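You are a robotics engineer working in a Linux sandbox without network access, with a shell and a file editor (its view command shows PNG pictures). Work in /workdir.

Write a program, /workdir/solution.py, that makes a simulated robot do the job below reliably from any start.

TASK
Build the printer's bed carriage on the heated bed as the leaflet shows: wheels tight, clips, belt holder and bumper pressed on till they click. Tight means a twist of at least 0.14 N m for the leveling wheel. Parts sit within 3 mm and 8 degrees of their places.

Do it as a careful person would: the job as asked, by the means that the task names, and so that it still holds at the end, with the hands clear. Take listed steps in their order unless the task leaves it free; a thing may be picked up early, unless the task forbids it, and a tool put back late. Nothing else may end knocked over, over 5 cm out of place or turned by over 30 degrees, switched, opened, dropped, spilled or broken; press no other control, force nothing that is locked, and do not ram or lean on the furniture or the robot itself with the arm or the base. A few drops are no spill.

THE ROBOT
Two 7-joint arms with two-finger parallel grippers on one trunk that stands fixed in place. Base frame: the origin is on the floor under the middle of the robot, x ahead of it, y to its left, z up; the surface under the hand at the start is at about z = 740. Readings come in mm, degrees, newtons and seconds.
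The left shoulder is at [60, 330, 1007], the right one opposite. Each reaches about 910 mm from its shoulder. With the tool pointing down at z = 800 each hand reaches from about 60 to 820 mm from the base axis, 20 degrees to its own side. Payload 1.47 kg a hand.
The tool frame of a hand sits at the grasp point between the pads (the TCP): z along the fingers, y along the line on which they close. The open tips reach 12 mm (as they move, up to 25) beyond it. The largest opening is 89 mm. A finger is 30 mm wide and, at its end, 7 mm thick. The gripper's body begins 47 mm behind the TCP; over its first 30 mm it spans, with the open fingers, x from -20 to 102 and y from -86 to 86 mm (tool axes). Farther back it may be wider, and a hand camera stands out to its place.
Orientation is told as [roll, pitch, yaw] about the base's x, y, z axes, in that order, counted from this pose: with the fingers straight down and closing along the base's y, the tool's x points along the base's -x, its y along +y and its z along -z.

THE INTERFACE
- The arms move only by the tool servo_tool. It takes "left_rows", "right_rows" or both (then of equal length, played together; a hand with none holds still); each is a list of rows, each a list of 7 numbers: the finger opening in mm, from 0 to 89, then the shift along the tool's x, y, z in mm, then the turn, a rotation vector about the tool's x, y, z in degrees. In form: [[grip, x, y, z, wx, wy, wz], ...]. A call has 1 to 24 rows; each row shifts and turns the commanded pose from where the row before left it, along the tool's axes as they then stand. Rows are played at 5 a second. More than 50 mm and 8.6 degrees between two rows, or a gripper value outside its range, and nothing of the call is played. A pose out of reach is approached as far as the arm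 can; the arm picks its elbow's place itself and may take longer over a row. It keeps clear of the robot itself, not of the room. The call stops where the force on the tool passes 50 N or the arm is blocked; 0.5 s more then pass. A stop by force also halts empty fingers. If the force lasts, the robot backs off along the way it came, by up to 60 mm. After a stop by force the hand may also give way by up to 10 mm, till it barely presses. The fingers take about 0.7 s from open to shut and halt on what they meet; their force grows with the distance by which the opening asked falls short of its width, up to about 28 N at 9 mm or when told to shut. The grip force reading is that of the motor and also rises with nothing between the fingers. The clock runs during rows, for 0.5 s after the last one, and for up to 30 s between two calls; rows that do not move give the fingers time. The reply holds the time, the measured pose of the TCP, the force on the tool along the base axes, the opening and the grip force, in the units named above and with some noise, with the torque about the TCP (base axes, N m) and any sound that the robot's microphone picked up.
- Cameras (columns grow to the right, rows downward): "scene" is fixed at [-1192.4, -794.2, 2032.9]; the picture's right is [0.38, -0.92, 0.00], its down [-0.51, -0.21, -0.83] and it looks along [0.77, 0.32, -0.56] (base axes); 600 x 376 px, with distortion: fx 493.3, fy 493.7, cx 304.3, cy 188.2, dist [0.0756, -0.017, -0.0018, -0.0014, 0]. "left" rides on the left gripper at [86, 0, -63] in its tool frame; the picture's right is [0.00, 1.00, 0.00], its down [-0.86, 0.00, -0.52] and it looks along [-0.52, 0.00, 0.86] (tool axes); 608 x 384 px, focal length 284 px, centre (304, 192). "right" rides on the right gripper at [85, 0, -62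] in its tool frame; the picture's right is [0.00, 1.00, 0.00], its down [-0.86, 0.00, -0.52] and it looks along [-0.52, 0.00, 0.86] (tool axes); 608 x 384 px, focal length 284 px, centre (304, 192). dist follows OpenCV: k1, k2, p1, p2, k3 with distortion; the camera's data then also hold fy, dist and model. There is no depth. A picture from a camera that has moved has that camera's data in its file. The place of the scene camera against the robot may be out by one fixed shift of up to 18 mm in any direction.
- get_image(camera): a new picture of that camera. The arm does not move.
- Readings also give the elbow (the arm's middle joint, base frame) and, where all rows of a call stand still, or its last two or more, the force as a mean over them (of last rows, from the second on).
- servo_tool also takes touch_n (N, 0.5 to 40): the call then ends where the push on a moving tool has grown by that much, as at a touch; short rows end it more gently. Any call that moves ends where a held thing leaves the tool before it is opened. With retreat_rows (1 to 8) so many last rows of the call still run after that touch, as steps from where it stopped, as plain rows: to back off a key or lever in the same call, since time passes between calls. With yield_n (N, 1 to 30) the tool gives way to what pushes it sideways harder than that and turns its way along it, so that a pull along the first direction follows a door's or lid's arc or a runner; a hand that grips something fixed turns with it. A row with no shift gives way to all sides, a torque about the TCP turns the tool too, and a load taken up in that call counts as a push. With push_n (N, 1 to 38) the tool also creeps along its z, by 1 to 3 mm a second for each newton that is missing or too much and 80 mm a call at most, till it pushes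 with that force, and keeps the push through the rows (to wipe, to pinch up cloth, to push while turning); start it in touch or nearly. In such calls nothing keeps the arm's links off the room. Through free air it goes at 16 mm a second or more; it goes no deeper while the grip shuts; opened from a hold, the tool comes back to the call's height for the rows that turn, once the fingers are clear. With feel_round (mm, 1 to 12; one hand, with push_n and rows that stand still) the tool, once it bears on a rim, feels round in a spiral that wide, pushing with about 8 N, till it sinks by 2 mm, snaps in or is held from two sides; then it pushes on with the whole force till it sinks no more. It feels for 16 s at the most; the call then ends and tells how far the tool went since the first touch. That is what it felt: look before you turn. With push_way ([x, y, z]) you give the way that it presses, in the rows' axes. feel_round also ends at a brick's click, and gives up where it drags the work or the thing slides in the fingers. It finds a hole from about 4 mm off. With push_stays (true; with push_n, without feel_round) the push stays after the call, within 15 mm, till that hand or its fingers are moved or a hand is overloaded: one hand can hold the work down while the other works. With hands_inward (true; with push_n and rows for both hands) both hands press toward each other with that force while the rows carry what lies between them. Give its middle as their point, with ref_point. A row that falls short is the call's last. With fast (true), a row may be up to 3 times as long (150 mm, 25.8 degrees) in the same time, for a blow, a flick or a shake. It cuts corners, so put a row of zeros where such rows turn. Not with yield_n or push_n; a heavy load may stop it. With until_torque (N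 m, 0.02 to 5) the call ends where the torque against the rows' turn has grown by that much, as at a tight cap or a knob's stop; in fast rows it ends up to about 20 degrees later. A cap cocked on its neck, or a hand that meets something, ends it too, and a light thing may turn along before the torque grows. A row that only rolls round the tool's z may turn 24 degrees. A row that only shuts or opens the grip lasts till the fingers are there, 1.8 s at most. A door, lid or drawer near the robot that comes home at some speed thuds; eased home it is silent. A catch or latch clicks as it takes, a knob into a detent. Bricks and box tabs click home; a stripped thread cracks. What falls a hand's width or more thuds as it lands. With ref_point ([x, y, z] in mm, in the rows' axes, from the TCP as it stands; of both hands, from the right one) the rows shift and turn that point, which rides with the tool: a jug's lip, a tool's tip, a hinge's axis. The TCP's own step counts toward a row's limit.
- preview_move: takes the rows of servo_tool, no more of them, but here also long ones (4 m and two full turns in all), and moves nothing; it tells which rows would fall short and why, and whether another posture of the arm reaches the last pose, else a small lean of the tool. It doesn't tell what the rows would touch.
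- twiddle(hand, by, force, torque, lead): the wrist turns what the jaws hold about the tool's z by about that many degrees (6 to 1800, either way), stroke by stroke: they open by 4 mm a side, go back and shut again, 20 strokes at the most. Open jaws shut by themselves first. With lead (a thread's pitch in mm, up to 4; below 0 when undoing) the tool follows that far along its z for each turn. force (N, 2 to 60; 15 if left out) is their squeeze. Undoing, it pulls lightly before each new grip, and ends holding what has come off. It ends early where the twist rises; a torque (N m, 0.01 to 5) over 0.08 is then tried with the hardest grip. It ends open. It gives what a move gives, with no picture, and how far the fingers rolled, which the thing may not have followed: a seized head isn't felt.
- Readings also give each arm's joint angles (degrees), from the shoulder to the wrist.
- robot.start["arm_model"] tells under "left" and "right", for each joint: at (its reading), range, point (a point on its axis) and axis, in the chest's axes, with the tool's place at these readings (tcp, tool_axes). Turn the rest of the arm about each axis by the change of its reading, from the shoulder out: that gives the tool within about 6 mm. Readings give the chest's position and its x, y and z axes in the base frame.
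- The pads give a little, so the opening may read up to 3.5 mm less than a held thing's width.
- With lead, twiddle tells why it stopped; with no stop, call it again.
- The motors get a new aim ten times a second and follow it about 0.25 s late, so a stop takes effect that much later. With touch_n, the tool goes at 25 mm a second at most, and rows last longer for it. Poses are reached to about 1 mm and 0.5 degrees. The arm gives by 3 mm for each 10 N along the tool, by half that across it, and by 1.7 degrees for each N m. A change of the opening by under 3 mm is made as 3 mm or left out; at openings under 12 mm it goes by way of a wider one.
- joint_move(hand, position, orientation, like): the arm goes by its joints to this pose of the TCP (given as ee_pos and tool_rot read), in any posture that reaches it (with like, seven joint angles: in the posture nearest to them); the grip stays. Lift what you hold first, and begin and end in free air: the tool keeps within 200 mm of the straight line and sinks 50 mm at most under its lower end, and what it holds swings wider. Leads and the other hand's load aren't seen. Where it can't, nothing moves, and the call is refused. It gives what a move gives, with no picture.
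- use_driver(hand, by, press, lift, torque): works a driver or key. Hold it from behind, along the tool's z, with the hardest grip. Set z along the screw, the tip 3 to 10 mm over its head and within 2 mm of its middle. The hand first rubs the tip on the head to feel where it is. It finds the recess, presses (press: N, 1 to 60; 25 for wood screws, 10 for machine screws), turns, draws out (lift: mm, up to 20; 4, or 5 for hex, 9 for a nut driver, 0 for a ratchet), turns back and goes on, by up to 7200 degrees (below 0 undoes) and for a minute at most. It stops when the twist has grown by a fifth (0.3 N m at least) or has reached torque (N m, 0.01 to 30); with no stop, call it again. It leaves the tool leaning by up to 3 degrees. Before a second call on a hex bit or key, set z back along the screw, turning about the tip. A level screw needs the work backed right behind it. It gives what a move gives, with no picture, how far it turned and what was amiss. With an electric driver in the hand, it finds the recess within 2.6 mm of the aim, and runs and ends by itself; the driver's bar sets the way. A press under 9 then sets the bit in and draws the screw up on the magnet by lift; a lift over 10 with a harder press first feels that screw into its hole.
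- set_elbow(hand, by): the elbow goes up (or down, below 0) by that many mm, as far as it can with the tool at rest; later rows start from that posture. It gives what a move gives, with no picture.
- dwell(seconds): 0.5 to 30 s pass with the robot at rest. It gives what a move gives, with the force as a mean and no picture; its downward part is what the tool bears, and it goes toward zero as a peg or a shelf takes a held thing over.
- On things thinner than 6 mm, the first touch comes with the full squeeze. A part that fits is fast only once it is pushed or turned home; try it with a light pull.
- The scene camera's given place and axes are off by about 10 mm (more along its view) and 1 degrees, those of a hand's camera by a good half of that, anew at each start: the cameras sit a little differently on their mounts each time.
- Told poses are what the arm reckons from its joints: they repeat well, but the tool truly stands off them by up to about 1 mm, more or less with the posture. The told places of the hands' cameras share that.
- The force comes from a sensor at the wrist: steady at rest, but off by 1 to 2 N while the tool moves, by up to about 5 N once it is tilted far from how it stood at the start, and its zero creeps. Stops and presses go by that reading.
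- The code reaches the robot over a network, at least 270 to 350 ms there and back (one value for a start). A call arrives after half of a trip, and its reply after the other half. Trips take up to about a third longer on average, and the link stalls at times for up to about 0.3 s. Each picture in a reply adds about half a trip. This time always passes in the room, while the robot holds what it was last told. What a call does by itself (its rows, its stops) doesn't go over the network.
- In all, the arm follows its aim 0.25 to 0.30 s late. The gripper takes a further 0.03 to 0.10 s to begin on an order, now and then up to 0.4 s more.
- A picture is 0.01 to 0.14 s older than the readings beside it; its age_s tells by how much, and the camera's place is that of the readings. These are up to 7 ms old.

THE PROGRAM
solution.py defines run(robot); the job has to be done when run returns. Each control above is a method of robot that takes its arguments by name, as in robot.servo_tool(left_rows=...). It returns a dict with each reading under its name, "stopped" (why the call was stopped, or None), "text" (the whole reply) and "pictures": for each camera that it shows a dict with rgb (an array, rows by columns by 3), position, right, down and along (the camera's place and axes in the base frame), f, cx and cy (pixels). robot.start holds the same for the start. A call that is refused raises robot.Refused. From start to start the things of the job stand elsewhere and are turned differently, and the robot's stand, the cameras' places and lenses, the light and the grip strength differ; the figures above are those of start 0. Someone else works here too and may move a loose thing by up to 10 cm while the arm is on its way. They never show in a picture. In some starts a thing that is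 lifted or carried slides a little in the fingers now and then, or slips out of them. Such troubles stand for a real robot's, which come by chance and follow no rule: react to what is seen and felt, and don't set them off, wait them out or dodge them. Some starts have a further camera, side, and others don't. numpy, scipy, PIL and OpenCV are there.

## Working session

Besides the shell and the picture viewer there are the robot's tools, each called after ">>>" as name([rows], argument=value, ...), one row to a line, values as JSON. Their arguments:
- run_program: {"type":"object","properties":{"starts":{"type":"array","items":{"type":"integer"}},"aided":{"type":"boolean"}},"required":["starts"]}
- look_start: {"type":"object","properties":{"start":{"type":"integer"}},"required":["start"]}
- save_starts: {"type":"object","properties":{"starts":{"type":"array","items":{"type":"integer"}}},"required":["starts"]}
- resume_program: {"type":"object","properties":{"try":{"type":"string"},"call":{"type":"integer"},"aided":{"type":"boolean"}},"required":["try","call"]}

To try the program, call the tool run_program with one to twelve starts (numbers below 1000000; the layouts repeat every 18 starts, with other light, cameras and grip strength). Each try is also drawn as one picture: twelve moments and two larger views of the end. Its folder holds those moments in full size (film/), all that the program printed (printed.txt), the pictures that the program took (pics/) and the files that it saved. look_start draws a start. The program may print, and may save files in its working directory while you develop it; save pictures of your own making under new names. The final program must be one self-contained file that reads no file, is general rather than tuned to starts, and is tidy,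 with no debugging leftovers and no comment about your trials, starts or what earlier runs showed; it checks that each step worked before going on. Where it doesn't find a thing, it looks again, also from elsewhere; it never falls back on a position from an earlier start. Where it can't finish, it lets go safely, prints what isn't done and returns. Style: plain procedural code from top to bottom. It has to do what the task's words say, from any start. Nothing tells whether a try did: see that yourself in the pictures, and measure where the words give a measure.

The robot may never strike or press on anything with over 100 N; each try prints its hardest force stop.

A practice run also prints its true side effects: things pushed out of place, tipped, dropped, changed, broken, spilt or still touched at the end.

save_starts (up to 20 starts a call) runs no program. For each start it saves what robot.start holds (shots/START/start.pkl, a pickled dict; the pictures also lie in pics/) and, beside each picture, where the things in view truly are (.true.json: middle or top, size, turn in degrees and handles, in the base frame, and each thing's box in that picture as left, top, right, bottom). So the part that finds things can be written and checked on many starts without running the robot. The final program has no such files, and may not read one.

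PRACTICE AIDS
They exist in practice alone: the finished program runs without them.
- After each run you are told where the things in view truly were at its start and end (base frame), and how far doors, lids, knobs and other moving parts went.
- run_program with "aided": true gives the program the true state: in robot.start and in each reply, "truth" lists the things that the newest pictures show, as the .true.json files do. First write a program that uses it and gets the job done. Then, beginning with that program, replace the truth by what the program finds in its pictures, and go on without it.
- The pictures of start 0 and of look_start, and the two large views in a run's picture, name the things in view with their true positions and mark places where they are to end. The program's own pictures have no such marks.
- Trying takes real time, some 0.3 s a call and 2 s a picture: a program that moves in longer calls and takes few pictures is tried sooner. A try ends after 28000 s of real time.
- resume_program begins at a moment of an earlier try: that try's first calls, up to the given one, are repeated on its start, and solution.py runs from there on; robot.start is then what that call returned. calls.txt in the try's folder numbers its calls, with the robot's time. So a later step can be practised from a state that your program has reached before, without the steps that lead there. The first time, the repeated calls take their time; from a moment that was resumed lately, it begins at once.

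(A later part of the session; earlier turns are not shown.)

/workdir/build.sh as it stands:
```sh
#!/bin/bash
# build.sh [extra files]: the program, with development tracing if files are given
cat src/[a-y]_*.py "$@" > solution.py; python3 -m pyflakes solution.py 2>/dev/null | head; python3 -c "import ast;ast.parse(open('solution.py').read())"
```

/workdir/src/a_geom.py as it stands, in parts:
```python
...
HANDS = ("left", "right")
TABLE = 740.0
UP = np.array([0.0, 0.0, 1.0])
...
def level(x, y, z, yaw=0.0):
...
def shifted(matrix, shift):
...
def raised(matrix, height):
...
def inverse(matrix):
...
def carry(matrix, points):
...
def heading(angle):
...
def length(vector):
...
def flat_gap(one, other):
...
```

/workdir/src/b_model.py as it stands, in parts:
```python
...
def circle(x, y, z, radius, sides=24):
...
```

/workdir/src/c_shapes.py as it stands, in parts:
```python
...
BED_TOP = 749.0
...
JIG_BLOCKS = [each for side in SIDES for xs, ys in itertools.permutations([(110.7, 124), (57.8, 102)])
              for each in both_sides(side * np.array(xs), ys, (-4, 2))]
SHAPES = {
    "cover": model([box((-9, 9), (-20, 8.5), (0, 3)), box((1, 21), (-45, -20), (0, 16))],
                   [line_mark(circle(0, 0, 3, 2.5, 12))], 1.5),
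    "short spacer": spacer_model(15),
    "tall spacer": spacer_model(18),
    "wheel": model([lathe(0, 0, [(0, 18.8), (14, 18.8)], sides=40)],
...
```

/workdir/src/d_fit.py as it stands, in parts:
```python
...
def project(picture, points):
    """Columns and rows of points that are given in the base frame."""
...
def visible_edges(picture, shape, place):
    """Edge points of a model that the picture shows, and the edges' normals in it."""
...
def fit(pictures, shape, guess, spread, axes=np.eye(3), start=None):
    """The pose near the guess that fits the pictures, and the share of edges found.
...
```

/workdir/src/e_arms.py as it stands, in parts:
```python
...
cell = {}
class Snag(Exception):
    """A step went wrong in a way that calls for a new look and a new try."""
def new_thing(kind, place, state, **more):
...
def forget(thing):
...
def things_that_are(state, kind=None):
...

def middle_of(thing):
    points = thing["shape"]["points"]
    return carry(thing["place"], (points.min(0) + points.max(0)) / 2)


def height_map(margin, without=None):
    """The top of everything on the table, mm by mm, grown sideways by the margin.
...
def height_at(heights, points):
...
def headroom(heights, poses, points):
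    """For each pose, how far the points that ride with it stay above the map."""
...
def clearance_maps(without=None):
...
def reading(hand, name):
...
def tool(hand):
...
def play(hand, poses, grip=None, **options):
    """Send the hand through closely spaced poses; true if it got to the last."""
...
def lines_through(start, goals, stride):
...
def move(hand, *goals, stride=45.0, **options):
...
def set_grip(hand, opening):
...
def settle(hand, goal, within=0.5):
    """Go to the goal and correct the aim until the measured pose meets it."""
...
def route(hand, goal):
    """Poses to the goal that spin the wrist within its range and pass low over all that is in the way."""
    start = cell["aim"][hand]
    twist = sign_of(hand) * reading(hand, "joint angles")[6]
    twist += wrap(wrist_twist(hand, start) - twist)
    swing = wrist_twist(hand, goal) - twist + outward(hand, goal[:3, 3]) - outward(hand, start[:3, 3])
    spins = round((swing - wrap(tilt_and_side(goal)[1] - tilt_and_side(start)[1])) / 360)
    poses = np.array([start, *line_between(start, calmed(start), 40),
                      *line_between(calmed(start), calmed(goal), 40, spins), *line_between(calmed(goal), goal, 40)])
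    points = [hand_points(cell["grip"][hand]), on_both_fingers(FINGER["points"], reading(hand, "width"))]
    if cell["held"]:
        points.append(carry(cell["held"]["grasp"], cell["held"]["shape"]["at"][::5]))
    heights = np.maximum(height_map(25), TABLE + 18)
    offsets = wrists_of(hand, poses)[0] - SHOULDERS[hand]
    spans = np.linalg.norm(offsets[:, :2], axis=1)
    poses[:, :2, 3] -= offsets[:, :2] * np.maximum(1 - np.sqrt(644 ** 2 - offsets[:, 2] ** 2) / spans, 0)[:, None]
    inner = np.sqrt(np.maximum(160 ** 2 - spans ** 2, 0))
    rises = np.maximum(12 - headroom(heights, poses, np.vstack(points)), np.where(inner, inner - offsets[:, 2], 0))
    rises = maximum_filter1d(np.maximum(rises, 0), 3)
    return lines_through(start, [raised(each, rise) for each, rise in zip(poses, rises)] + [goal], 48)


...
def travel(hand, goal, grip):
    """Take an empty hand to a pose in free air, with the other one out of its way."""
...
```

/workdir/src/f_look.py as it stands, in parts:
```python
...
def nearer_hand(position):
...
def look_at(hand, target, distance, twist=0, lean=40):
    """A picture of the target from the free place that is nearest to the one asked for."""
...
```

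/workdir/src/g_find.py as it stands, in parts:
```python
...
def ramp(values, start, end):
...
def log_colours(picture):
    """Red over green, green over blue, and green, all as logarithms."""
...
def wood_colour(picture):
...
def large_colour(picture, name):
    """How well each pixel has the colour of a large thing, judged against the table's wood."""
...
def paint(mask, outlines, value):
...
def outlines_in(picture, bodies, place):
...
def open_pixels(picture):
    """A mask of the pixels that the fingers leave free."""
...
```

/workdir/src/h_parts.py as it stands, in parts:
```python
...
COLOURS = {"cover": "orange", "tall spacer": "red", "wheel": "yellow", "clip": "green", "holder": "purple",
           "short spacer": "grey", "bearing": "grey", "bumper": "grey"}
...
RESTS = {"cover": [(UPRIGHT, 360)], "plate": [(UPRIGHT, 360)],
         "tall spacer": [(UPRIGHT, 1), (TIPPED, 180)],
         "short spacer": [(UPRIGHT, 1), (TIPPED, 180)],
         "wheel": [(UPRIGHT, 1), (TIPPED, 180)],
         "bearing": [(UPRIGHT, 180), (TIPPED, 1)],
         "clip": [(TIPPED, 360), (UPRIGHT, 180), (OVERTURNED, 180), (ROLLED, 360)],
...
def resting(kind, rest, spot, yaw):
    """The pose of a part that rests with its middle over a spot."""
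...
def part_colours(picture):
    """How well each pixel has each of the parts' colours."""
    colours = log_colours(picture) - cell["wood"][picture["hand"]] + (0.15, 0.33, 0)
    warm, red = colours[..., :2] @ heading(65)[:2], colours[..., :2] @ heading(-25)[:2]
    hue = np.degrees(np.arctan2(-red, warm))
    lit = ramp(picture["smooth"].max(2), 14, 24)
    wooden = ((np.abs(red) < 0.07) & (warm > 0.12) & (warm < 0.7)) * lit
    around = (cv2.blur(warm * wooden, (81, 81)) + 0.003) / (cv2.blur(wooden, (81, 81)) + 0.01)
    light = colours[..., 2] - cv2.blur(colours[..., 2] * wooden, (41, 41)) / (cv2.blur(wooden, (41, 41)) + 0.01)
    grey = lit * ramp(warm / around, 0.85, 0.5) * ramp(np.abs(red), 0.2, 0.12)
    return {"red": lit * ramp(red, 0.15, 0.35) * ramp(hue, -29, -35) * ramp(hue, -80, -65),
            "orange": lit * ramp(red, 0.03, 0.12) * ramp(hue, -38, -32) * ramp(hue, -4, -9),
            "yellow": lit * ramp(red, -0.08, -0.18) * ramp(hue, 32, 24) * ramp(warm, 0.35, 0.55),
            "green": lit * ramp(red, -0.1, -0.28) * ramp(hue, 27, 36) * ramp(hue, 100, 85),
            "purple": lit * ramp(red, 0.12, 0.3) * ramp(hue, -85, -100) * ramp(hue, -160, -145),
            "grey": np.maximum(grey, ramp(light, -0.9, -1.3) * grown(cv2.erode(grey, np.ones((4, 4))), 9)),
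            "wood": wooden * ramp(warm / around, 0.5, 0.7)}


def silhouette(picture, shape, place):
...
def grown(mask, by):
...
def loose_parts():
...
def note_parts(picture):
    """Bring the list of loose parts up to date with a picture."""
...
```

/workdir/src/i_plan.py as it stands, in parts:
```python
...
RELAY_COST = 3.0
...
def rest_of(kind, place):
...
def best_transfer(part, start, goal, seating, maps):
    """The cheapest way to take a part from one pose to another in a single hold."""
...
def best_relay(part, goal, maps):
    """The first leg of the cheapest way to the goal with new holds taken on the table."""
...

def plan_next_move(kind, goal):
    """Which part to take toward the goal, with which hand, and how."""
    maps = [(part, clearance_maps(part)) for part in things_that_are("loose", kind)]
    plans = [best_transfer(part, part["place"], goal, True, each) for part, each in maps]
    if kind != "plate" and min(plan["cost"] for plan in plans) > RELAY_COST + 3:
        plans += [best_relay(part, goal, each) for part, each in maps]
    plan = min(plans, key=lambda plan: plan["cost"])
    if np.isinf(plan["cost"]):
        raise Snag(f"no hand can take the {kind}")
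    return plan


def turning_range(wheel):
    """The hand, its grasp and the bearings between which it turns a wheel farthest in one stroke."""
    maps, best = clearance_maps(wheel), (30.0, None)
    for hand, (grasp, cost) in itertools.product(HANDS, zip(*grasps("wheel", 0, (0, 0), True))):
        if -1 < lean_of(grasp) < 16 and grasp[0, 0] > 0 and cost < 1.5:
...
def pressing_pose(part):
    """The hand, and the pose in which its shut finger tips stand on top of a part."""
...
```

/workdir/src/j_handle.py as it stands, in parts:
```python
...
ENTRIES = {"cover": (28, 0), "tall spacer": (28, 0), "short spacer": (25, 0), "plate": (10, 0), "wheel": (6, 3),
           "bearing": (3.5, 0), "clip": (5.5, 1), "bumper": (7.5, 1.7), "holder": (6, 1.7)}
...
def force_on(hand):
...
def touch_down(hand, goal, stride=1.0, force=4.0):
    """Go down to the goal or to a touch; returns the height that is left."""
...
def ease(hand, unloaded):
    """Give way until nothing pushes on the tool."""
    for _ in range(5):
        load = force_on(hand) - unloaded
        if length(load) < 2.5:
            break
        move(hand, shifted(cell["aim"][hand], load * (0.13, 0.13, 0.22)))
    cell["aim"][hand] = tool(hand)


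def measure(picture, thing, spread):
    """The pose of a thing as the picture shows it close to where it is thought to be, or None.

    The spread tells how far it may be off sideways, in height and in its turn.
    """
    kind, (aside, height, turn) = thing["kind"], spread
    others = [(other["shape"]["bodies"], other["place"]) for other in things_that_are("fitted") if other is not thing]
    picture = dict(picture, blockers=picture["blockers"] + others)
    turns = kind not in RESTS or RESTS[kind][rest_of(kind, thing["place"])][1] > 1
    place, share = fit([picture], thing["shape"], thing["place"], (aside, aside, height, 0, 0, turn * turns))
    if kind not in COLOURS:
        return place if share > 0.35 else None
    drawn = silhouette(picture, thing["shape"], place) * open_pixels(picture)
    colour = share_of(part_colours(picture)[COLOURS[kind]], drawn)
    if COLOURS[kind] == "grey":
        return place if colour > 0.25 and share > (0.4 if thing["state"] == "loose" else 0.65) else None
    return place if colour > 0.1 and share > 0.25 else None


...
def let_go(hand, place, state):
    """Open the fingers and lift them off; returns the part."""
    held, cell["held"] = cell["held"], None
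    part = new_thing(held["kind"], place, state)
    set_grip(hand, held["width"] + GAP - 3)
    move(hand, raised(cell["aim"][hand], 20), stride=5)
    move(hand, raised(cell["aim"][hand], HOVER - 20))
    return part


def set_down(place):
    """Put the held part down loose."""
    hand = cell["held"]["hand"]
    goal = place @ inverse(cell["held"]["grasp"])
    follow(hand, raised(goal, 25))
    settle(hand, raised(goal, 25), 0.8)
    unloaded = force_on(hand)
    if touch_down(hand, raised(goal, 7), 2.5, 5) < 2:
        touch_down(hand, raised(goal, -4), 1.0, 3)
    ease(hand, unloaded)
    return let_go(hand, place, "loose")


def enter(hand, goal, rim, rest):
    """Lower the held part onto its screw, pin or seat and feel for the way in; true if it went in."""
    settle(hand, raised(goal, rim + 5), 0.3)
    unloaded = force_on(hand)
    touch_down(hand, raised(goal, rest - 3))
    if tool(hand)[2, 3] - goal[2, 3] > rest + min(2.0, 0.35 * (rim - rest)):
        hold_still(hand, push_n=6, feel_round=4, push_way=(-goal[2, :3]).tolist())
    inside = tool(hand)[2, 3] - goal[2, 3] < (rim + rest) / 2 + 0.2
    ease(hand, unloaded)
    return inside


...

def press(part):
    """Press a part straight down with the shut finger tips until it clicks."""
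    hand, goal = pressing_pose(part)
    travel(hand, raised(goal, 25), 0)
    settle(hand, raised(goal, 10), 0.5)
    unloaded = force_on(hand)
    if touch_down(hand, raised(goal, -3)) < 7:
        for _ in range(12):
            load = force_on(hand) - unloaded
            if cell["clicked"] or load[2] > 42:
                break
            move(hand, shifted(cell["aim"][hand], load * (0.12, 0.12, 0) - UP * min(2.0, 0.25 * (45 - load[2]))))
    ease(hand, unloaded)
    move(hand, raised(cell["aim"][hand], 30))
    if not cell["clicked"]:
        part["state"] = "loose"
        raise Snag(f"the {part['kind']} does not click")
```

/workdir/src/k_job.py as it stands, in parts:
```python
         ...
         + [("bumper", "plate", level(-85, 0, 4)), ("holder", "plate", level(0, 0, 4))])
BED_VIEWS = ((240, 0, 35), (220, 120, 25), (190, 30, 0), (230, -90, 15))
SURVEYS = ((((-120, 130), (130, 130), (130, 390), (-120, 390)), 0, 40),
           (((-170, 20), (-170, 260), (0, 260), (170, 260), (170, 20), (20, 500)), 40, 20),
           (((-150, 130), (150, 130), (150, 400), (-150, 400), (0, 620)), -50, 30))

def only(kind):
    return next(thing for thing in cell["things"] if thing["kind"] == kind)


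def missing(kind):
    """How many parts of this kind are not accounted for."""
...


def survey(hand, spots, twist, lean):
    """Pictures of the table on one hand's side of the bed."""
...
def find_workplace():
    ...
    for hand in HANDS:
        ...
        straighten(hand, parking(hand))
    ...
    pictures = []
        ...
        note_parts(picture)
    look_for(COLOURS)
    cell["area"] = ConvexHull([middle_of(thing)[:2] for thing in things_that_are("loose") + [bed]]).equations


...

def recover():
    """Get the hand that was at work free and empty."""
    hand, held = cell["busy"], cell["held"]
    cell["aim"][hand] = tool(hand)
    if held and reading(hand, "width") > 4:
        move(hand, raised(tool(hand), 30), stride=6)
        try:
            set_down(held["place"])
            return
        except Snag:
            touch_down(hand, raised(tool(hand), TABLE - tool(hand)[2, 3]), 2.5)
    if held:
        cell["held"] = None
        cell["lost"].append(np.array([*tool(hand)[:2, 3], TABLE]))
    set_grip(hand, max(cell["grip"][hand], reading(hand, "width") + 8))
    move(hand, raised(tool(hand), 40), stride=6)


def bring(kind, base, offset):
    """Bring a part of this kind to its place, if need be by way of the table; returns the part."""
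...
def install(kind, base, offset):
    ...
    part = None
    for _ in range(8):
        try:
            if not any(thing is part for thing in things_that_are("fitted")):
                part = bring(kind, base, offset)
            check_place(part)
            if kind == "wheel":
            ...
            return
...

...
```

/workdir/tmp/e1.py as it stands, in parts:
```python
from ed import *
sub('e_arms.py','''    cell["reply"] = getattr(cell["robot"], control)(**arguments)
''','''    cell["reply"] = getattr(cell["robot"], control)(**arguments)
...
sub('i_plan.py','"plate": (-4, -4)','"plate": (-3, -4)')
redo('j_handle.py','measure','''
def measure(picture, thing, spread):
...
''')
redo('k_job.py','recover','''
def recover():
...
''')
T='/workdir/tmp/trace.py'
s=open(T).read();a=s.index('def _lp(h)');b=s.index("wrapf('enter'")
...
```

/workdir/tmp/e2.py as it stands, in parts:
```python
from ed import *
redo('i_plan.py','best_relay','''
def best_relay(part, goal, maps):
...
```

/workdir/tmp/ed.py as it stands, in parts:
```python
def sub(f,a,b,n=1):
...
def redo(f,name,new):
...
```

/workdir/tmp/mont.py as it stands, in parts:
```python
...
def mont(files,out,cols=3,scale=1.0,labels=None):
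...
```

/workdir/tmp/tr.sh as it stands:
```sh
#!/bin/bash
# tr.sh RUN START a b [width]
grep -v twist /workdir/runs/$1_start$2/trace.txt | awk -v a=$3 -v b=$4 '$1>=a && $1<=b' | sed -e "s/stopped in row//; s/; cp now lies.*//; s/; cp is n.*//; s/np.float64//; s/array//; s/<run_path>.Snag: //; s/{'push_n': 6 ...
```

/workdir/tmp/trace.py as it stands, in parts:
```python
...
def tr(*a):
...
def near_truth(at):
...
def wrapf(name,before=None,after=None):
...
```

View /workdir/tmp/a.png

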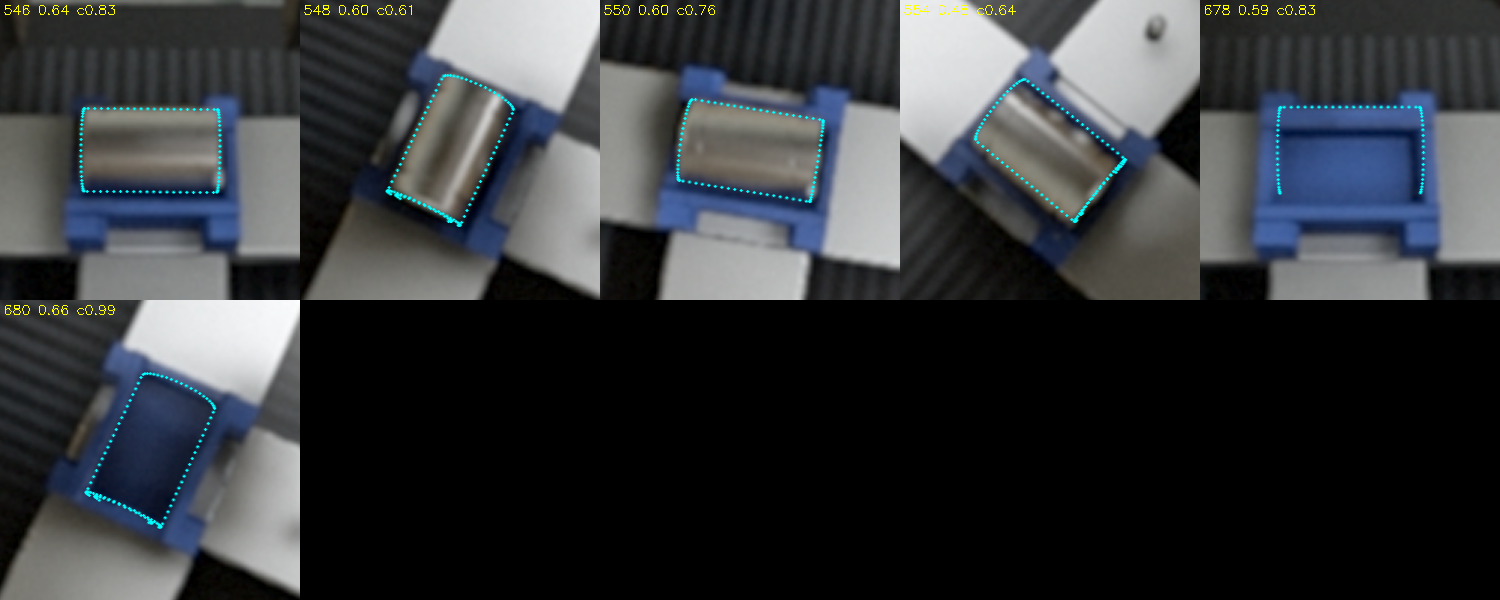

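```bash
cd /workdir; tmp/tr.sh 028 14 525 612 150; echo; tmp/tr.sh 028 12 545 680 150 | grep -v 'measure plate'; echo; tmp/tr.sh 028 3 76 95 150
```

```text
 529 1118 held w 29.6
 532 1122 measure plate (([-1.4, -0.6, 0. ]), (-0.0)) TRUE e plate [1.3 0.7 0.1] y-90.0 t0
 532 1122 kept clip [ 0.5 -1. 0.2] yaw 1 tilt 0 0 w 29.6
 536 1129 > l [676. 41.6 808.7] F [ 0.1 -0.1 0. ] w 29.6 T4.0 8 touch
 537 1136 > l [672.6 43.1 803.9] F [ 1.2 -0.5 0.6] w 29.6 FEEL went: [-3.2, 1.7, 0.3] 3 it sank and bears again, or is held from two sides
 537 1136 enter True [-3. 2. 1.]
 541 1140 measure clip (([-2.8, 1.6, -0.7]), (-0.1)) TRUE ng clip [1.7 0.3 1.6] y89.0 t0
 545 1150 > l [675.3 41.4 818. ] F [ 0. -0.4 1. ] w 0.0 T4.0 14 touch
 557 1163 ease [-5. 2.4 27.1]
 563 1170 RECOVER the clip does not click
 565 1173 plan left seat [675.2 41.1 771.1] [675.2 41.1 771.1] lean -0/-0 cost 0.2
 567 1176 measure clip (([-2.4, 1.3, -0. ]), (-3.5)) TRUE ng clip [ 2.3 -0.4 0.9] y89.0 t0
 573 1185 held w 30.0
 576 1188 measure plate (([-0.6, 2.1, -0.1]), (0.2)) TRUE e plate [ 0.9 -0.4 0.2] y-90.0 t0
 576 1188 kept clip [ 0.1 -0. -0.7] yaw 1 tilt 0 0 w 30.0
 581 1195 > l [675.1 43.3 807.4] F [ 0.2 -0.4 0.8] w 30.0 T4.0 10 touch
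 582 1207 > l [670.5 42.4 802.8] F [ 1.4 -0.4 1.2] w 30.0 FEEL went: [-4.9, -0.7, -4.5] 3 it sank and bears again, or is held from two sides
 582 1207 enter True [-4.2 -1. 0.2]
 586 1211 measure clip (([-2.4, -0.6, -0.9]), (0.0)) TRUE bearing [ 2. -0.8 -1.1] y-90.0 t2
 592 1222 > l [674.6 43.5 818. ] F [-0.1 -0.5 0.5] w 0.0 T4.0 13 touch
 604 1234 ease [-5.1 3.1 27.2]
 610 1241 RECOVER the clip does not click
 612 1244 plan left seat [674.4 43.4 771. ] [674.4 43.4 771. ] lean -0/-0 cost 0.2

 545 1202 kept clip [-2. 1.2 0.6] yaw 0 tilt 0 0 w 29.7
 548 1208 > r [525.1 92.3 809.2] F [-0.2 -0.4 -0.1] w 29.7 T4.0 8 touch
 549 1213 > r [524.2 90.8 803.1] F [-0.8 -0.2 1.4] w 29.7 FEEL went: [-1.0, -1.8, -6.0] 3 it sank and bears again, or is held from two sides; cp is
 549 1213 enter True [-0.8 -2. 0.6]
 553 1218 measure clip (([-1.7, -1.4, -0.7]), (-0.2)) TRUE bearing [-0. 0.6 -1.3] y-90.0 t5
 556 1227 > r [525.6 93.1 817.8] F [-0.6 0.1 0.7] w 0.0 T4.0 14 touch
 568 1240 ease [-4.7 -4.7 30.1]
 574 1247 RECOVER the clip does not click
 576 1251 plan right seat [525.7 92.8 771. ] [525.7 92.8 771. ] lean 0/0 cost 0.2
 578 1254 measure clip (([-1.1, -1. , -0. ]), (-2.1)) TRUE ng clip [ 0.4 -0.8 1. ] y90.0 t0
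 584 1265 held w 29.7
 587 1268 kept clip [-1.3 -0.5 0.6] yaw 0 tilt 0 0 w 29.7
 590 1273 > r [525.8 91.7 806.4] F [-0.6 -0.3 0.3] w 29.7 T4.0 10 touch
 591 1284 > r [524.1 89.6 802.3] F [-0.6 0.8 1.1] w 29.7 FEEL went: [-1.6, -2.4, -4.1] 3 it sank and bears again, or is held from two sides; cp is
 591 1284 enter True [-1.7 -2.2 0.2]
 595 1288 measure clip (([-1.8, -1.5, -0.5]), (-0.1)) TRUE ng clip [ 0.7 -0.3 1.5] y90.0 t0
 601 1301 > r [526.3 92.3 817.8] F [-0.6 -0.1 0.6] w 0.0 T4.0 14 touch
 613 1314 > r [526.1 92.5 816.5] F [-4.4 -4. 29.2] w 0.0 {} heard: snap
 613 1314 ease [-4. -3.8 29.1]
 619 1322 == clip [ 0. -42.]
 619 1322 plan right RELAY [ 466.4 -362.5 748. ] [ 510. -140. 740.] lean 60/-30 cost 7.1
 622 1333 measure clip (([-3. , 3.7, -0. ]), (0.2)) TRUE ng clip [ 1.3 -2.1 0. ] y-105.0 t90
 630 1345 held w 29.7
 632 1352 > r [ 513.5 -162. 809.9] F [-0.4 0.2 0. ] w 29.7 {} right hand out of reach, approached as far as the arm can: row 24 (row 24: joint 6 at it
 632 1352 RECOVER the right hand was stopped on its way
 634 1359 > r [ 434.2 -351.1 1007.6] F [ 0.6 0.6 -0.1] w 0.0 {} heard: thud, thud 20 the held thing left the tool
 639 1384 > r [ 434.6 -350.4 764.3] F [0.3 0.5 0.3] w 0.0 T4.0 7 touch
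 649 1410 plan right RELAY [ 600.6 -172.2 748. ] [ 499. -230. 748.] lean 5/5 cost 10.2
 651 1421 measure clip (([ 0.7, -4.5, -0. ]), (-0.2)) TRUE ng clip [0.9 0.7 0. ] y101.0 t90
 659 1433 held w 29.7
 664 1442 > r [ 508.9 -230.4 767.6] F [-0.4 0. 0.4] w 29.7 T3 11 touch
 665 1442 kept clip [-0.5 -0.5 0.1] yaw -1 tilt 90 90 w 29.7
 668 1447 plan right RELAY [ 499. -230. 748.] [ 510. -140. 740.] lean -35/55 cost 7.4
 670 1456 measure clip (([ 2. , -0.2, -0. ]), (-1.4)) TRUE ng clip [-1. 0.4 0. ] y90.0 t90
 674 1463 held w 30.0
 679 1476 > r [ 490.7 -150.8 769.4] F [0.2 0.3 0.5] w 30.0 T3 10 touch
 680 1476 kept clip [1.2 0.9 0.2] yaw -1 tilt 90 2 w 30.0

 78 187 measure cover (([ 0.8, -0.2, 1.2]), (-0.2)) TRUE l cover [ 0. 0.3 -1.2] y-90.0 t0
 78 187 == tall spacer [ 85. -85.]
 78 187 plan left seat [701.6 -88.8 740. ] [726.8 15.2 749. ] lean 20/20 cost 0.8
 80 193 measure tall spacer (([-0.4, -0.4, -0. ]), (-0.0)) TRUE spacer [0.8 0.2 0. ] y-14.0 t0
 86 203 RECOVER the left hand does not hold the part
 88 207 plan left seat [701.2 -89.2 740. ] [726.8 15.2 749. ] lean 20/20 cost 1.0
 90 210 measure tall spacer None TRUE g wheel [-54.2 -16.8 -2. ] y110.0 t0
 90 210 RECOVER the tall spacer is not where it was
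```

```bash
cd /workdir; sed -n '545,560p' runs/028_start14/calls.txt | cut -c1-260; tmp/tr.sh 028 12 632 632 400; grep -h -B0 'heard: snap' runs/028_start*/trace.txt | awk '{for(i=1;i<=NF;i++) if($i=="w") print $(i-1)}' | tr -d ']' | tr '\n' ' '
```

```text
545 1150.5 s servo_tool
546 1151.5 s servo_tool
547 1152.6 s servo_tool
548 1153.7 s servo_tool
549 1154.8 s servo_tool
550 1155.8 s servo_tool
551 1156.9 s servo_tool
552 1157.9 s servo_tool
553 1159.0 s servo_tool
554 1160.0 s servo_tool
555 1161.1 s servo_tool
556 1162.1 s servo_tool
557 1163.2 s servo_tool
558 1164.2 s servo_tool
559 1165.3 s servo_tool
560 1166.3 s servo_tool
 632 1352 > r [ 513.5 -162. 809.9] F [-0.4 0.2 0. ] w 29.7 {} right hand out of reach, approached as far as the arm can: row 24 (row 24: joint 6 at its end (1 is at the shoulder); short by 16.0 mm and 5.0 degrees
 632 1352 RECOVER the right hand was stopped on its way
25.7 23.6 16.9 20.6 29.1 29.4 25.5 27.9 27.2 24.1 19.8 21.1 23.9 23.6 30.3 26.5 27.4 20.2 28.3 21.3 29.2  25.6 20.7  20.6 17.8 29.2 21.3 26.2 22.4 20.9 20.4 13.1 18.7 27.4 17.7  26.7 24.5 22.1 28.8  28.4 24.7 26.9   25.1 19.3 
```

```bash
cd /workdir; cat > tmp/p20.py <<'E'

def run(robot):
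    cell.update(robot=robot, reply=robot.start, things=[], held=None, clicked=False)
    hand='left';cell.update(aim={hand:tool(hand)},grip={hand:0})
    np.set_printoptions(precision=1,suppress=True)
    unloaded=np.zeros(3);z0=tool(hand)[:3,3]
    for k in range(24):
        load=force_on(hand)-unloaded
        print(k,cell['aim'][hand][:3,3]-z0,tool(hand)[:3,3]-z0,load,reading(hand,'torque'),cell['reply']['stopped'] or '',cell['clicked'])
        if cell['clicked'] or load[2]>42: break
        move(hand, shifted(cell["aim"][hand], load * (0.12, 0.12, 0) - UP * min(2.0, 0.25 * (45 - load[2]))))
E
./build.sh tmp/p20.py
```

```text
(no output)
```

>>> resume_program(try="028_start14", call=545)

```text
start 14: the program ran to its end; ended at 1165 s after 14 calls; force stops 0; side effects: yb clip2 is still touched; picture: runs/029_start14/film.png
truly, at the start (base frame, mm): terminal cover middle [660.0, 391.0, 748.0], turned -3.0 degrees; short spacer middle [682.0, -433.0, 747.0], turned -37.0 degrees; tall spacer middle [717.0, -157.0, 749.0], turned -125.0 degrees; tall spacer middle [621.0, -322.0, 749.0], turned -72.0 degrees; tall spacer middle [510.0, -350.0, 749.0], turned 90.0 degrees; carriage plate middle [648.0, 233.0, 770.0], turned -87.0 degrees; linear bearing middle [622.0, -433.0, 747.0], turned 92.0 degrees; linear bearing middle [675.0, -491.0, 747.0], turned -22.0 degrees; linear bearing middle [674.0, -309.0, 747.0], turned 151.0 degrees; leveling wheel middle [798.0, 40.0, 747.0], turned -126.0 degrees; leveling wheel middle [538.0, -469.0, 747.0], turned -117.0 degrees; leveling wheel middle [819.0, -261.0, 747.0], turned 170.0 degrees; leveling wheel middle [859.0, -409.0, 747.0], turned -98.0 degrees; bearing clip middle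 [478.0, -222.0, 748.0], turned -171.0 degrees; bearing clip middle [720.0, -259.0, 748.0], turned 115.0 degrees; bearing clip middle [472.0, -120.0, 748.0], turned -139.0 degrees
truly, at the end (base frame, mm): terminal cover middle [732.0, 67.0, 757.0], turned -90.0 degrees; short spacer middle [727.0, 85.0, 759.0], turned 50.0 degrees; tall spacer middle [727.0, -85.0, 758.0], turned -124.0 degrees; tall spacer middle [556.0, -84.0, 758.0], turned -40.0 degrees; tall spacer middle [557.0, 85.0, 758.0], turned 134.0 degrees; carriage plate middle [642.0, 0.0, 773.0], turned -90.0 degrees; linear bearing middle [608.0, 43.0, 780.0], turned -90.0 degrees; linear bearing middle [642.0, -41.0, 781.0], turned 90.0 degrees; linear bearing middle [676.0, 41.0, 780.0], turned -90.0 degrees; leveling wheel middle [727.0, 85.0, 778.0], turned -122.0 degrees; leveling wheel middle [727.0, -85.0, 778.0], turned -86.0 degrees; leveling wheel middle [557.0, -85.0, 778.0], turned -167.0 degrees; leveling wheel middle [557.0, 85.0, 778.0], turned -50.0 degrees; bearing clip middle [478.0, -222.0, 748.0], turned -171.0 degrees; bearing clip middle [720.0, -259.0, 748.0], turned 115.0 degrees; bearing clip middle [676.0, 42.0, 782.0], turned 90.0 degrees
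0 [0. 0. 0.] [0. 0. 0.] [ 0.  -0.4  1. ] [0.05, -0.01, 0.0] stopped in row 14 (left hand): the force on the tool changed by as much as was asked; the commanded pose now lies on the row's line, as far along as the tool got False
1 [ 0. -0. -2.] [ 0.3 -0.1  0. ] [-0.3 -0.2  3.1] [0.05, 0.04, 0.01]  False
2 [-0.  -0.1 -4. ] [ 0.3 -0.2 -0.1] [-0.5  0.1  5.3] [0.1, 0.07, 0.01]  False
3 [-0.1 -0.1 -6. ] [ 0.3 -0.4 -0.1] [-1.6  0.9  7.9] [0.09, 0.13, 0.03]  False
4 [-0.3  0.  -8. ] [ 0.4 -0.4 -0.2] [-3.   0.5 10.4] [0.11, 0.15, 0.03]  False
5 [ -0.6   0.1 -10. ] [ 0.5 -0.4 -0.2] [-4.4  1.3 13.2] [0.11, 0.19, 0.06]  False
6 [ -1.2   0.3 -12. ] [ 0.5 -0.5 -0.3] [-4.2  1.6 15.1] [0.14, 0.21, 0.04]  False
7 [ -1.7   0.5 -14. ] [ 0.7 -0.7 -0.2] [-5.4  2.2 17.7] [0.18, 0.27, 0.07]  False
8 [ -2.3   0.7 -16. ] [ 0.8 -0.7 -0.3] [-5.4  2.5 19.7] [0.17, 0.23, 0.06]  False
9 [ -3.   1. -18.] [ 0.7 -0.7 -0.3] [-3.8  1.2 21.3] [0.17, 0.21, 0.03]  False
10 [ -3.4   1.2 -20. ] [ 0.8 -0.7 -0.3] [-5.   1.8 23.8] [0.18, 0.28, 0.06]  False
11 [ -4.    1.4 -22. ] [ 0.7 -0.8 -0.4] [-4.2  1.9 25.6] [0.19, 0.28, 0.04]  False
12 [ -4.5   1.6 -24. ] [ 0.7 -0.8 -0.5] [-4.2  2.3 28.4] [0.2, 0.27, 0.05]  False
13 [ -5.    1.9 -26. ] [ 0.6 -0.8 -0.6] [-4.6  1.8 29.3] [0.15, 0.28, 0.06]  False
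14 [ -5.6   2.1 -28. ] [ 0.6 -0.3 -1.4] [-3.4  1.8 30.2] [0.22, 0.34, 0.02]  True
```

```bash
cd /workdir
cd tmp; cat > w8.py <<'E'
from lg import *
for run,c in (('028_start8',678),('027_start4',526),('028_start14',532),('028_start0',None)):
    L=load(run);cell['wood']={h:np.median([wood_colour(p) for p in L[:18] if p['hand']==h],0) for h in HANDS}
    p=[q for q in L if (q['call']==c if c else q['held'] and q['held']['kind']=='bearing')][-1]
    col=log_colours(p)-cell['wood'][p['hand']]+(0.15,0.33,0);warm=col[...,:2]@heading(65)[:2];red=col[...,:2]@heading(-25)[:2]
    b=large_colour(p,'blue')>0.8;print(run,'blue warm',np.percentile(warm[b],[5,50,95]),'red',np.percentile(red[b],[5,50,95]))
    for p in L:
        for t in p['things']:
            if t['kind'] in('bearing','short spacer','bumper') and t['state']=='fitted' and t is [x for x in p['things'] if x['state']=='fitted'][-1] and not p['held'] and flat_gap(t['place'],p['tool'])<25 and t['kind']!='bearing' or 0:
                col=log_colours(p)-cell['wood'][p['hand']]+(0.15,0.33,0);warm=col[...,:2]@heading(65)[:2]
                print('   ',t['kind'],np.percentile(warm[silhouette(p,SHAPES[t['kind']],t['place'])>0],[10,50,90]))
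E
python3 w8.py; python3 lg.py 028_start12 3 14 >/dev/null; python3 - <<'E'
from lg import *
L=load('028_start12');ps=[L[3],L[4],[p for p in L if p['held'] and p['held']['kind']=='bumper'][-1]]
mont([p['rgb'][::-1,::-1,::-1].copy() for p in ps],'a.png',3,0.85,['']*3)
E
```

```text
028_start8 blue warm [-0.87 -0.74 -0.6 ] red [-0.17 -0.11 -0.04]
    short spacer [-0.01  0.01  0.28]
    bumper [0.04 0.08 0.18]
027_start4 blue warm [-0.85 -0.73 -0.59] red [-0.17 -0.09 -0.03]
    short spacer [-0.02  0.01  0.51]
    bumper [0.02 0.05 0.14]
028_start14 blue warm [-0.78 -0.61 -0.53] red [-0.14 -0.07 -0.03]
    short spacer [-0.01  0.01  0.28]
028_start0 blue warm [-0.91 -0.77 -0.58] red [-0.21 -0.1  -0.03]
    short spacer [-0.01  0.03  0.17]
    bumper [0.02 0.08 0.17]
```

View /workdir/tmp/a.png

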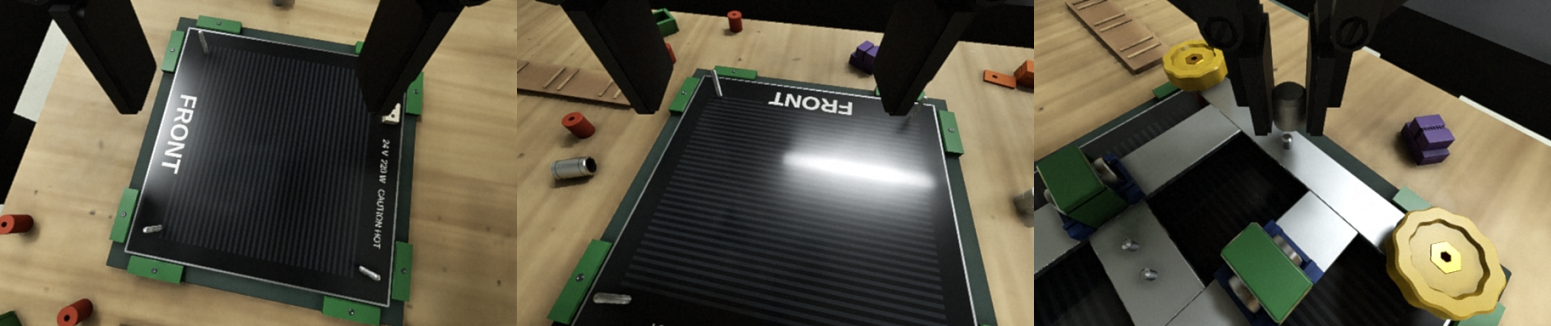

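```bash
cd /workdir/tmp; cat > e3.py <<'E'
from ed import *
sub('e_arms.py','''    poses[:, :2, 3] -= offsets[:, :2] * np.maximum(1 - np.sqrt(644 ** 2 - offsets[:, 2] ** 2) / spans, 0)[:, None]
    inner = np.sqrt(np.maximum(160 ** 2 - spans ** 2, 0))
    rises = np.maximum(12 - headroom(heights, poses, np.vstack(points)), np.where(inner, inner - offsets[:, 2], 0))
    rises = maximum_filter1d(np.maximum(rises, 0), 3)
    return lines_through(start, [raised(each, rise) for each, rise in zip(poses, rises)] + [goal], 48)
''','''    within_reach = spans.clip(160, np.sqrt(644 ** 2 - offsets[:, 2] ** 2))
    poses[1:, :2, 3] += (offsets[:, :2] * (within_reach / spans - 1)[:, None])[1:]
    rises = maximum_filter1d(np.maximum(12 - headroom(heights, poses, np.vstack(points)), 0), 3)
    return lines_through(start, [raised(each, rise) for each, rise in zip(poses, rises)] + [goal],
                         30 if cell["held"] else 48)
''')
sub('h_parts.py','''            "grey": np.maximum(grey, ramp(light, -0.9, -1.3) * grown(cv2.erode(grey, np.ones((4, 4))), 9)),
''','''            "grey": ramp(warm, -0.45, -0.25) * np.maximum(grey, dark),
''')
sub('h_parts.py','''    return {"red": lit''','''    dark = ramp(light, -0.9, -1.3) * grown(cv2.erode(grey, np.ones((4, 4))), 9)
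    return {"red": lit''')
sub('j_handle.py','''        return place if colour > 0.25 and share > (0.4 if thing["state"] == "loose" else 0.65) else None''',
'''        return place if colour > 0.25 and share > 0.42 else None''')
sub('j_handle.py','''    for _ in range(5):
        load = force_on(hand) - unloaded
        if length(load) < 2.5:
            break
        move(hand, shifted(cell["aim"][hand], load * (0.13, 0.13, 0.22)))''','''    for _ in range(8):
        load = force_on(hand) - unloaded
        if length(load) < 2.5:
            break
        move(hand, shifted(cell["aim"][hand], load * (0.15, 0.15, 0.3)))''')
sub('j_handle.py','''    settle(hand, raised(goal, rim + 5), 0.3)
    unloaded = force_on(hand)
''','''    unloaded = force_on(hand)
    settle(hand, raised(goal, rim + 7), 0.3)
''')
sub('j_handle.py','''< (rim + rest) / 2 + 0.2
''','''< (rim + rest) / 2 + 0.2 and flat_gap(tool(hand), goal) < 7
''')
redo('j_handle.py','press','''
def press(part):
    """Press a part straight down with the shut finger tips until it clicks."""
    hand, goal = pressing_pose(part)
    travel(hand, raised(goal, 25), 0)
    settle(hand, raised(goal, 10), 0.5)
    unloaded = force_on(hand)
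    if touch_down(hand, raised(goal, -3)) < 4:
        for _ in range(24):
            load = force_on(hand) - unloaded
            if cell["clicked"] or load[2] > 42 or tool(hand)[2, 3] < goal[2, 3] - 5:
                break
            step = load * (0.12, 0.12, 0) - UP * np.clip(0.25 * (45 - load[2]), 1, 3)
            if not move(hand, shifted(cell["aim"][hand], step)):
                break
    move(hand, raised(goal, 30), stride=8)
    if not cell["clicked"]:
        part["state"] = "loose"
        raise Snag(f"the {part['kind']} does not click")
''')
open('/workdir/src/h_parts.py','a').write('''

def clues(picture, kind):
    """Maps of the edges in eight directions that no known thing explains, and last one of the part's colour."""
    fresh = open_pixels(picture)
    colour = part_colours(picture)[COLOURS[kind]] * fresh
    for thing in cell["things"]:
        if thing["kind"] in COLOURS:
            bare = 1 - grown(silhouette(picture, thing["shape"], thing["place"]), 2)
            fresh, colour = fresh * bare, colour * bare
        elif thing["kind"] != "leaflet":
            for pixel in project(picture, carry(thing["place"], visible_edges(picture, thing["shape"], thing["place"])[0])):
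                cv2.circle(fresh, pixel.round().astype(int).tolist(), 2, 0, -1)
    if COLOURS[kind] == "green":
        paint(colour, outlines_in(picture, JIG_BLOCKS, only("bed")["place"]), 0)
    across, down = (cv2.Sobel(np.log(picture["smooth"] + 25), -1, *way) for way in ((1, 0), (0, 1)))
    slopes = np.array([np.linalg.norm(way[0] * across + way[1] * down, axis=2) for way in map(heading, np.arange(8) * 22.5)])
    edges = fresh * (slopes > 0.9 * slopes.max(0)) * slopes ** 2 / (slopes ** 2 + 0.6 ** 2)
    edges = [cv2.GaussianBlur(each.astype(np.float32), (0, 0), 1.0) for each in edges]
    colour = colour.astype(np.float32) * (0.15 if COLOURS[kind] == "grey" else 0.5)
    return np.array([each - cv2.blur(each, (25, 25)) for each in edges] + [colour - cv2.blur(colour, (81, 81))])


def evidence(picture, maps, shape, place, shifts):
    """How well the clues bear out a pose, after each of the shifts."""
    points, normals = visible_edges(dict(picture, blockers=[]), shape, place)
    if len(points) < 12:
        return np.zeros(len(shifts))
    thin = slice(None, None, 1 + len(points) // 60)
    ways = np.round(np.arctan2(normals[thin, 1], normals[thin, 0]) * 8 / np.pi).astype(int) % 8
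    points = np.vstack([points[thin], 0.8 * points[thin] + 0.2 * shape["points"].mean(0)])
    middle = carry(place, shape["points"].mean(0))
    moves = project(picture, middle + shifts) - project(picture, middle)
    pixels = (project(picture, carry(place, points)) + moves[:, None] + 0.5).astype(int)
    pixels = pixels.clip(0, np.array(maps.shape[:0:-1]) - 1)
    return 2 * maps[np.r_[ways, 0 * ways + 8], pixels[..., 1], pixels[..., 0]].mean(1)


def find_stray(kind, pictures):
    """The score and pose of a part that lies anyhow on or next to the bed."""
    shape, maps = SHAPES[kind], [clues(picture, kind) for picture in pictures]
    tile = np.array(list(itertools.product(np.arange(-24, 25, 1.5), np.arange(-24, 25, 1.5), [0])))
    floors = np.minimum(height_map(1), BED_TOP), height_map(8)
    guesses = []
    for x, y in itertools.product(range(-144, 145, 48), repeat=2):
        spot = only("bed")["place"][:3, 3] + (x, y, 0)
        shifts = np.unique(np.vstack([tile + np.outer(height_at(floor, spot + tile) - BED_TOP, UP) for floor in floors]), axis=0)
        for rest, period in RESTS[kind]:
            for yaw in range(0, period, 15):
                place = resting(kind, rest, spot, yaw)
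                scores = np.sort([evidence(*view, shape, place, shifts) for view in zip(pictures, maps)], 0)[-3:].mean(0)
                guesses.append((scores.max(), shifted(place, shifts[scores.argmax()])))
    fits = []
    for _, guess in sorted(guesses, key=lambda guess: -guess[0])[:12]:
        for place in (guess, fit(pictures, shape, guess, (2, 2, 3, 8, 8, 6))[0]):
            scores = [evidence(*view, shape, place, np.zeros((1, 3))) for view in zip(pictures, maps)]
            fits.append((np.sort(scores, 0)[-3:].mean(), place))
    return max(fits, key=lambda each: each[0])
''')
s=open('/workdir/src/k_job.py').read();a=s.index('def only(');b=s.index('def missing(')
only=s[a:b];open('/workdir/src/k_job.py','w').write(s[:a]+s[b:])
sub('e_arms.py','def middle_of(',only+'def middle_of(')
redo('k_job.py','look_for','''
def pictures_of_bed():
    """Steep pictures of the bed from above its corners and its middle."""
    for ahead, aside in ((-60, 60), (60, 60), (0, 0), (60, -60), (-60, -60)):
        spot = carry(only("bed")["place"], (ahead, aside, 0))
        try:
            yield look_at(nearer_hand(only("bed")["place"][:3, 3]), spot, 220, 0, 30)
        except Snag:
            continue


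def look_for(kinds):
    """Look where parts went missing, on the bed, and all over the table, until none of these kinds is short."""
    if cell["lost"]:
        while cell["lost"]:
            spot = cell["lost"].pop()
            note_parts(look_at(nearer_hand(spot), spot, 250, 0, 25))
    for kind in kinds:
        if missing(kind) > 0 and len(kinds) == 1:
            pictures = list(pictures_of_bed())
            for picture in pictures:
                note_parts(picture)
            if missing(kind) > 0:
                score, place = find_stray(kind, pictures)
                if score > STRAY:
                    new_thing(kind, place, "loose")
    for (spots, twist, lean), hand in itertools.product(SURVEYS[1:] + SURVEYS[:1], reversed(HANDS)):
        pictures = survey(hand, spots, twist, lean)
        while any(missing(kind) > 0 for kind in kinds) and (picture := next(pictures, None)):
            note_parts(picture)
    for thing in loose_parts():
        thing.setdefault("doubtful", len(kinds) == 1)
''')
sub('k_job.py','BED_VIEWS =','STRAY = 0.2\nBED_VIEWS =')
sub('j_handle.py','''    part = new_thing(held["kind"], place, state)''','''    part = new_thing(held["kind"], place, state, doubtful=False)''')
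redo('i_plan.py','plan_next_move','''
def plan_next_move(kind, goal):
    """Which part to take toward the goal, with which hand, and how.

    A part that has fallen may lie askew: it comes first, and is put down flat before it is fitted.
    """
    parts = things_that_are("loose", kind)
    maps = [(part, clearance_maps(part)) for part in [part for part in parts if part.get("doubtful")] or parts]
    plans = [best_transfer(part, part["place"], goal, True, each) for part, each in maps if not part.get("doubtful")]
    if kind != "plate" and all(plan["cost"] > RELAY_COST + 3 for plan in plans):
        plans += [best_relay(part, goal, each) for part, each in maps]
    plan = min(plans, key=lambda plan: plan["cost"])
    if np.isinf(plan["cost"]):
        raise Snag(f"no hand can take the {kind}")
    return plan
''')
redo('k_job.py','recover','''
def recover():
    """Get the hand that was at work free and empty."""
    hand, held = cell["busy"], cell["held"]
    cell["aim"][hand] = tool(hand)
    if held and reading(hand, "width") > 4:
        move(hand, raised(tool(hand), 30), stride=6)
        try:
            set_down(held["place"])
            return
        except Snag:
            if reading(hand, "width") > 4:
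                touch_down(hand, raised(tool(hand), TABLE - tool(hand)[2, 3]), 2.5)
    if held:
        cell["held"] = None
        cell["lost"].append(np.array([*tool(hand)[:2, 3], TABLE]))
    set_grip(hand, max(cell["grip"][hand], reading(hand, "width") + 8))
    move(hand, raised(tool(hand), 40), stride=6)
''')
open('/workdir/tmp/drop.py','w').write('''

# ---- development: let parts fall over the bed
RNG=np.random.default_rng();DONE=set();_seat=seat
def tighten(w): pass
def seat(base,offset):
    H=cell['held'];h=H['hand'];k=H['kind'];key=(k,tuple(np.round(offset[:2,3])))
    if key not in DONE and k!='plate' and RNG.random()<{'wheel':.35,'tall spacer':.35,'clip':.4,'bearing':.6}.get(k,.8):
        DONE.add(key);goal=raised(base['place']@offset@inverse(H['grasp']),ENTRIES[k][0]+12)
        P=route(h,goal);ok=[i for i,p in enumerate(P) if np.abs(p[:2,3]-only('bed')['place'][:2,3]).max()<115]
        play(h,P[:RNG.choice(ok)+1]);tr('DROP',k,tool(h)[:3,3]-only('bed')['place'][:3,3]);set_grip(h,H['width']+12);set_grip(h,0)
        raise Snag('dropped')
    DONE.add(key)
    return _seat(base,offset)
_install=install
def install(k,b,o):
    try: _install(k,b,o)
    except Snag as e:
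        tr('GAVE UP',e)
        if k in('cover','plate') or 'spacer' in k: raise
        new_thing(k,level(1200,800,740),'gone')
_look=look_for
def look_for(kinds):
    if len(kinds)==1 and not cell['lost'] and cell.get('looked')==NSTEP(): raise Snag('still not seen')
    cell['looked']=NSTEP();_look(kinds)
def NSTEP(): return len(things_that_are('fitted'))+len(things_that_are('gone'))
''')
open('/workdir/tmp/trace.py','a').write('''wrapf('find_stray',after=lambda r,k,p:tr('stray',k,'%.2f'%r[0],middle_of({'shape':SHAPES[k],'place':r[1]})-only('bed')['place'][:3,3],rest_of(k,r[1]),near_truth(middle_of({'shape':SHAPES[k],'place':r[1]}))))
''')
E
python3 e3.py; cat > w9.py <<'E'
from lg import *
import time
L=load('028_start12');cell['wood']={h:np.median([wood_colour(p) for p in L[:18] if p['hand']==h],0) for h in HANDS}
p0=L[19];cell['things']=[dict(t,shape=SHAPES[t['kind']]) for t in p0['things']]
for p in L[:18]: p['camera']=p['tool']@inverse(L[-1]['tool'] if L[-1]['hand']==p['hand'] else [q for q in L if q['hand']==p['hand']][-1]['tool'])@[q for q in L if q['hand']==p['hand']][-1]['camera']
for k in ('bearing','tall spacer','bumper'):
    t0=time.time();s,P=find_stray(k,L[2:6]+[L[10]]);print(k,s,P[:3,3]-only('bed')['place'][:3,3],time.time()-t0)
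    t=min(things_that_are('loose',k),key=lambda t:flat_gap(t['place'],only('bed')['place']));forget(t)
    s,P=find_stray(k,L[2:6]+[L[10]]);print('   ',s,P[:3,3]-t['place'][:3,3],t['place'][:3,3]-only('bed')['place'][:3,3]);cell['things'].append(t)
E
python3 w9.py
```

```text
bearing 0.28409252 [-94.85  -1.     1.2 ] 10.05142593383789
    0.4680708944797516 [0.23 1.47 0.93] [  11.15 -172.9    -9.  ]
tall spacer 0.29871133 [-88.5   1.5   0. ] 9.887011289596558
    0.29871133 [-61.78 194.38   9.  ] [ -26.72 -192.88   -9.  ]
bumper 0.5154539 [-86.79   0.27  16.77] 19.452884435653687
    0.5154539 [ -60.02 -166.29   25.77] [-26.77 166.56  -9.  ]
```

```bash
cd /workdir/tmp; cat > w10.py <<'E'
from lg import *
ims=[]
for run in ('028_start12','028_start9'):
    L=load(run);B=[t for t in L[19]['things'] if t['kind']=='bed'][0]['place']
    M={h:inverse(q['tool'])@q['camera'] for h in HANDS for q in [[q for q in L if q['hand']==h][-1]]}
    g=np.stack(np.meshgrid(np.arange(130,-130,-.5),np.arange(130,-130,-.5),[0.],indexing='ij'),-1)[:,:,0];V=[]
    for p in L[2:6]+L[10:14]:
        p['camera']=p['tool']@M[p['hand']];uv=project(p,carry(B,g)).astype('f4');f=cv2.remap(open_pixels(p),uv,None,1)
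        v=cv2.remap(p['rgb'][:,:,::-1].astype('f4'),uv,None,1);v[f<.99]=np.nan;V.append(v)
    im=np.nan_to_num(np.nanmedian(V,0)).astype('u1').copy()
    for k in range(-120,121,20):
        c=int(260-2*k);cv2.putText(im,str(k),(0,c+4),0,.35,(0,255,255));cv2.putText(im,str(k),(c-10,10),0,.35,(0,255,255));cv2.line(im,(30,c),(520,c),(0,90,90),1);cv2.line(im,(c,14),(c,520),(0,90,90),1)
    ims.append(im)
cv2.imwrite('a.png',np.hstack(ims))
E
python3 w10.py 2>/dev/null
```

```text
(no output)
```

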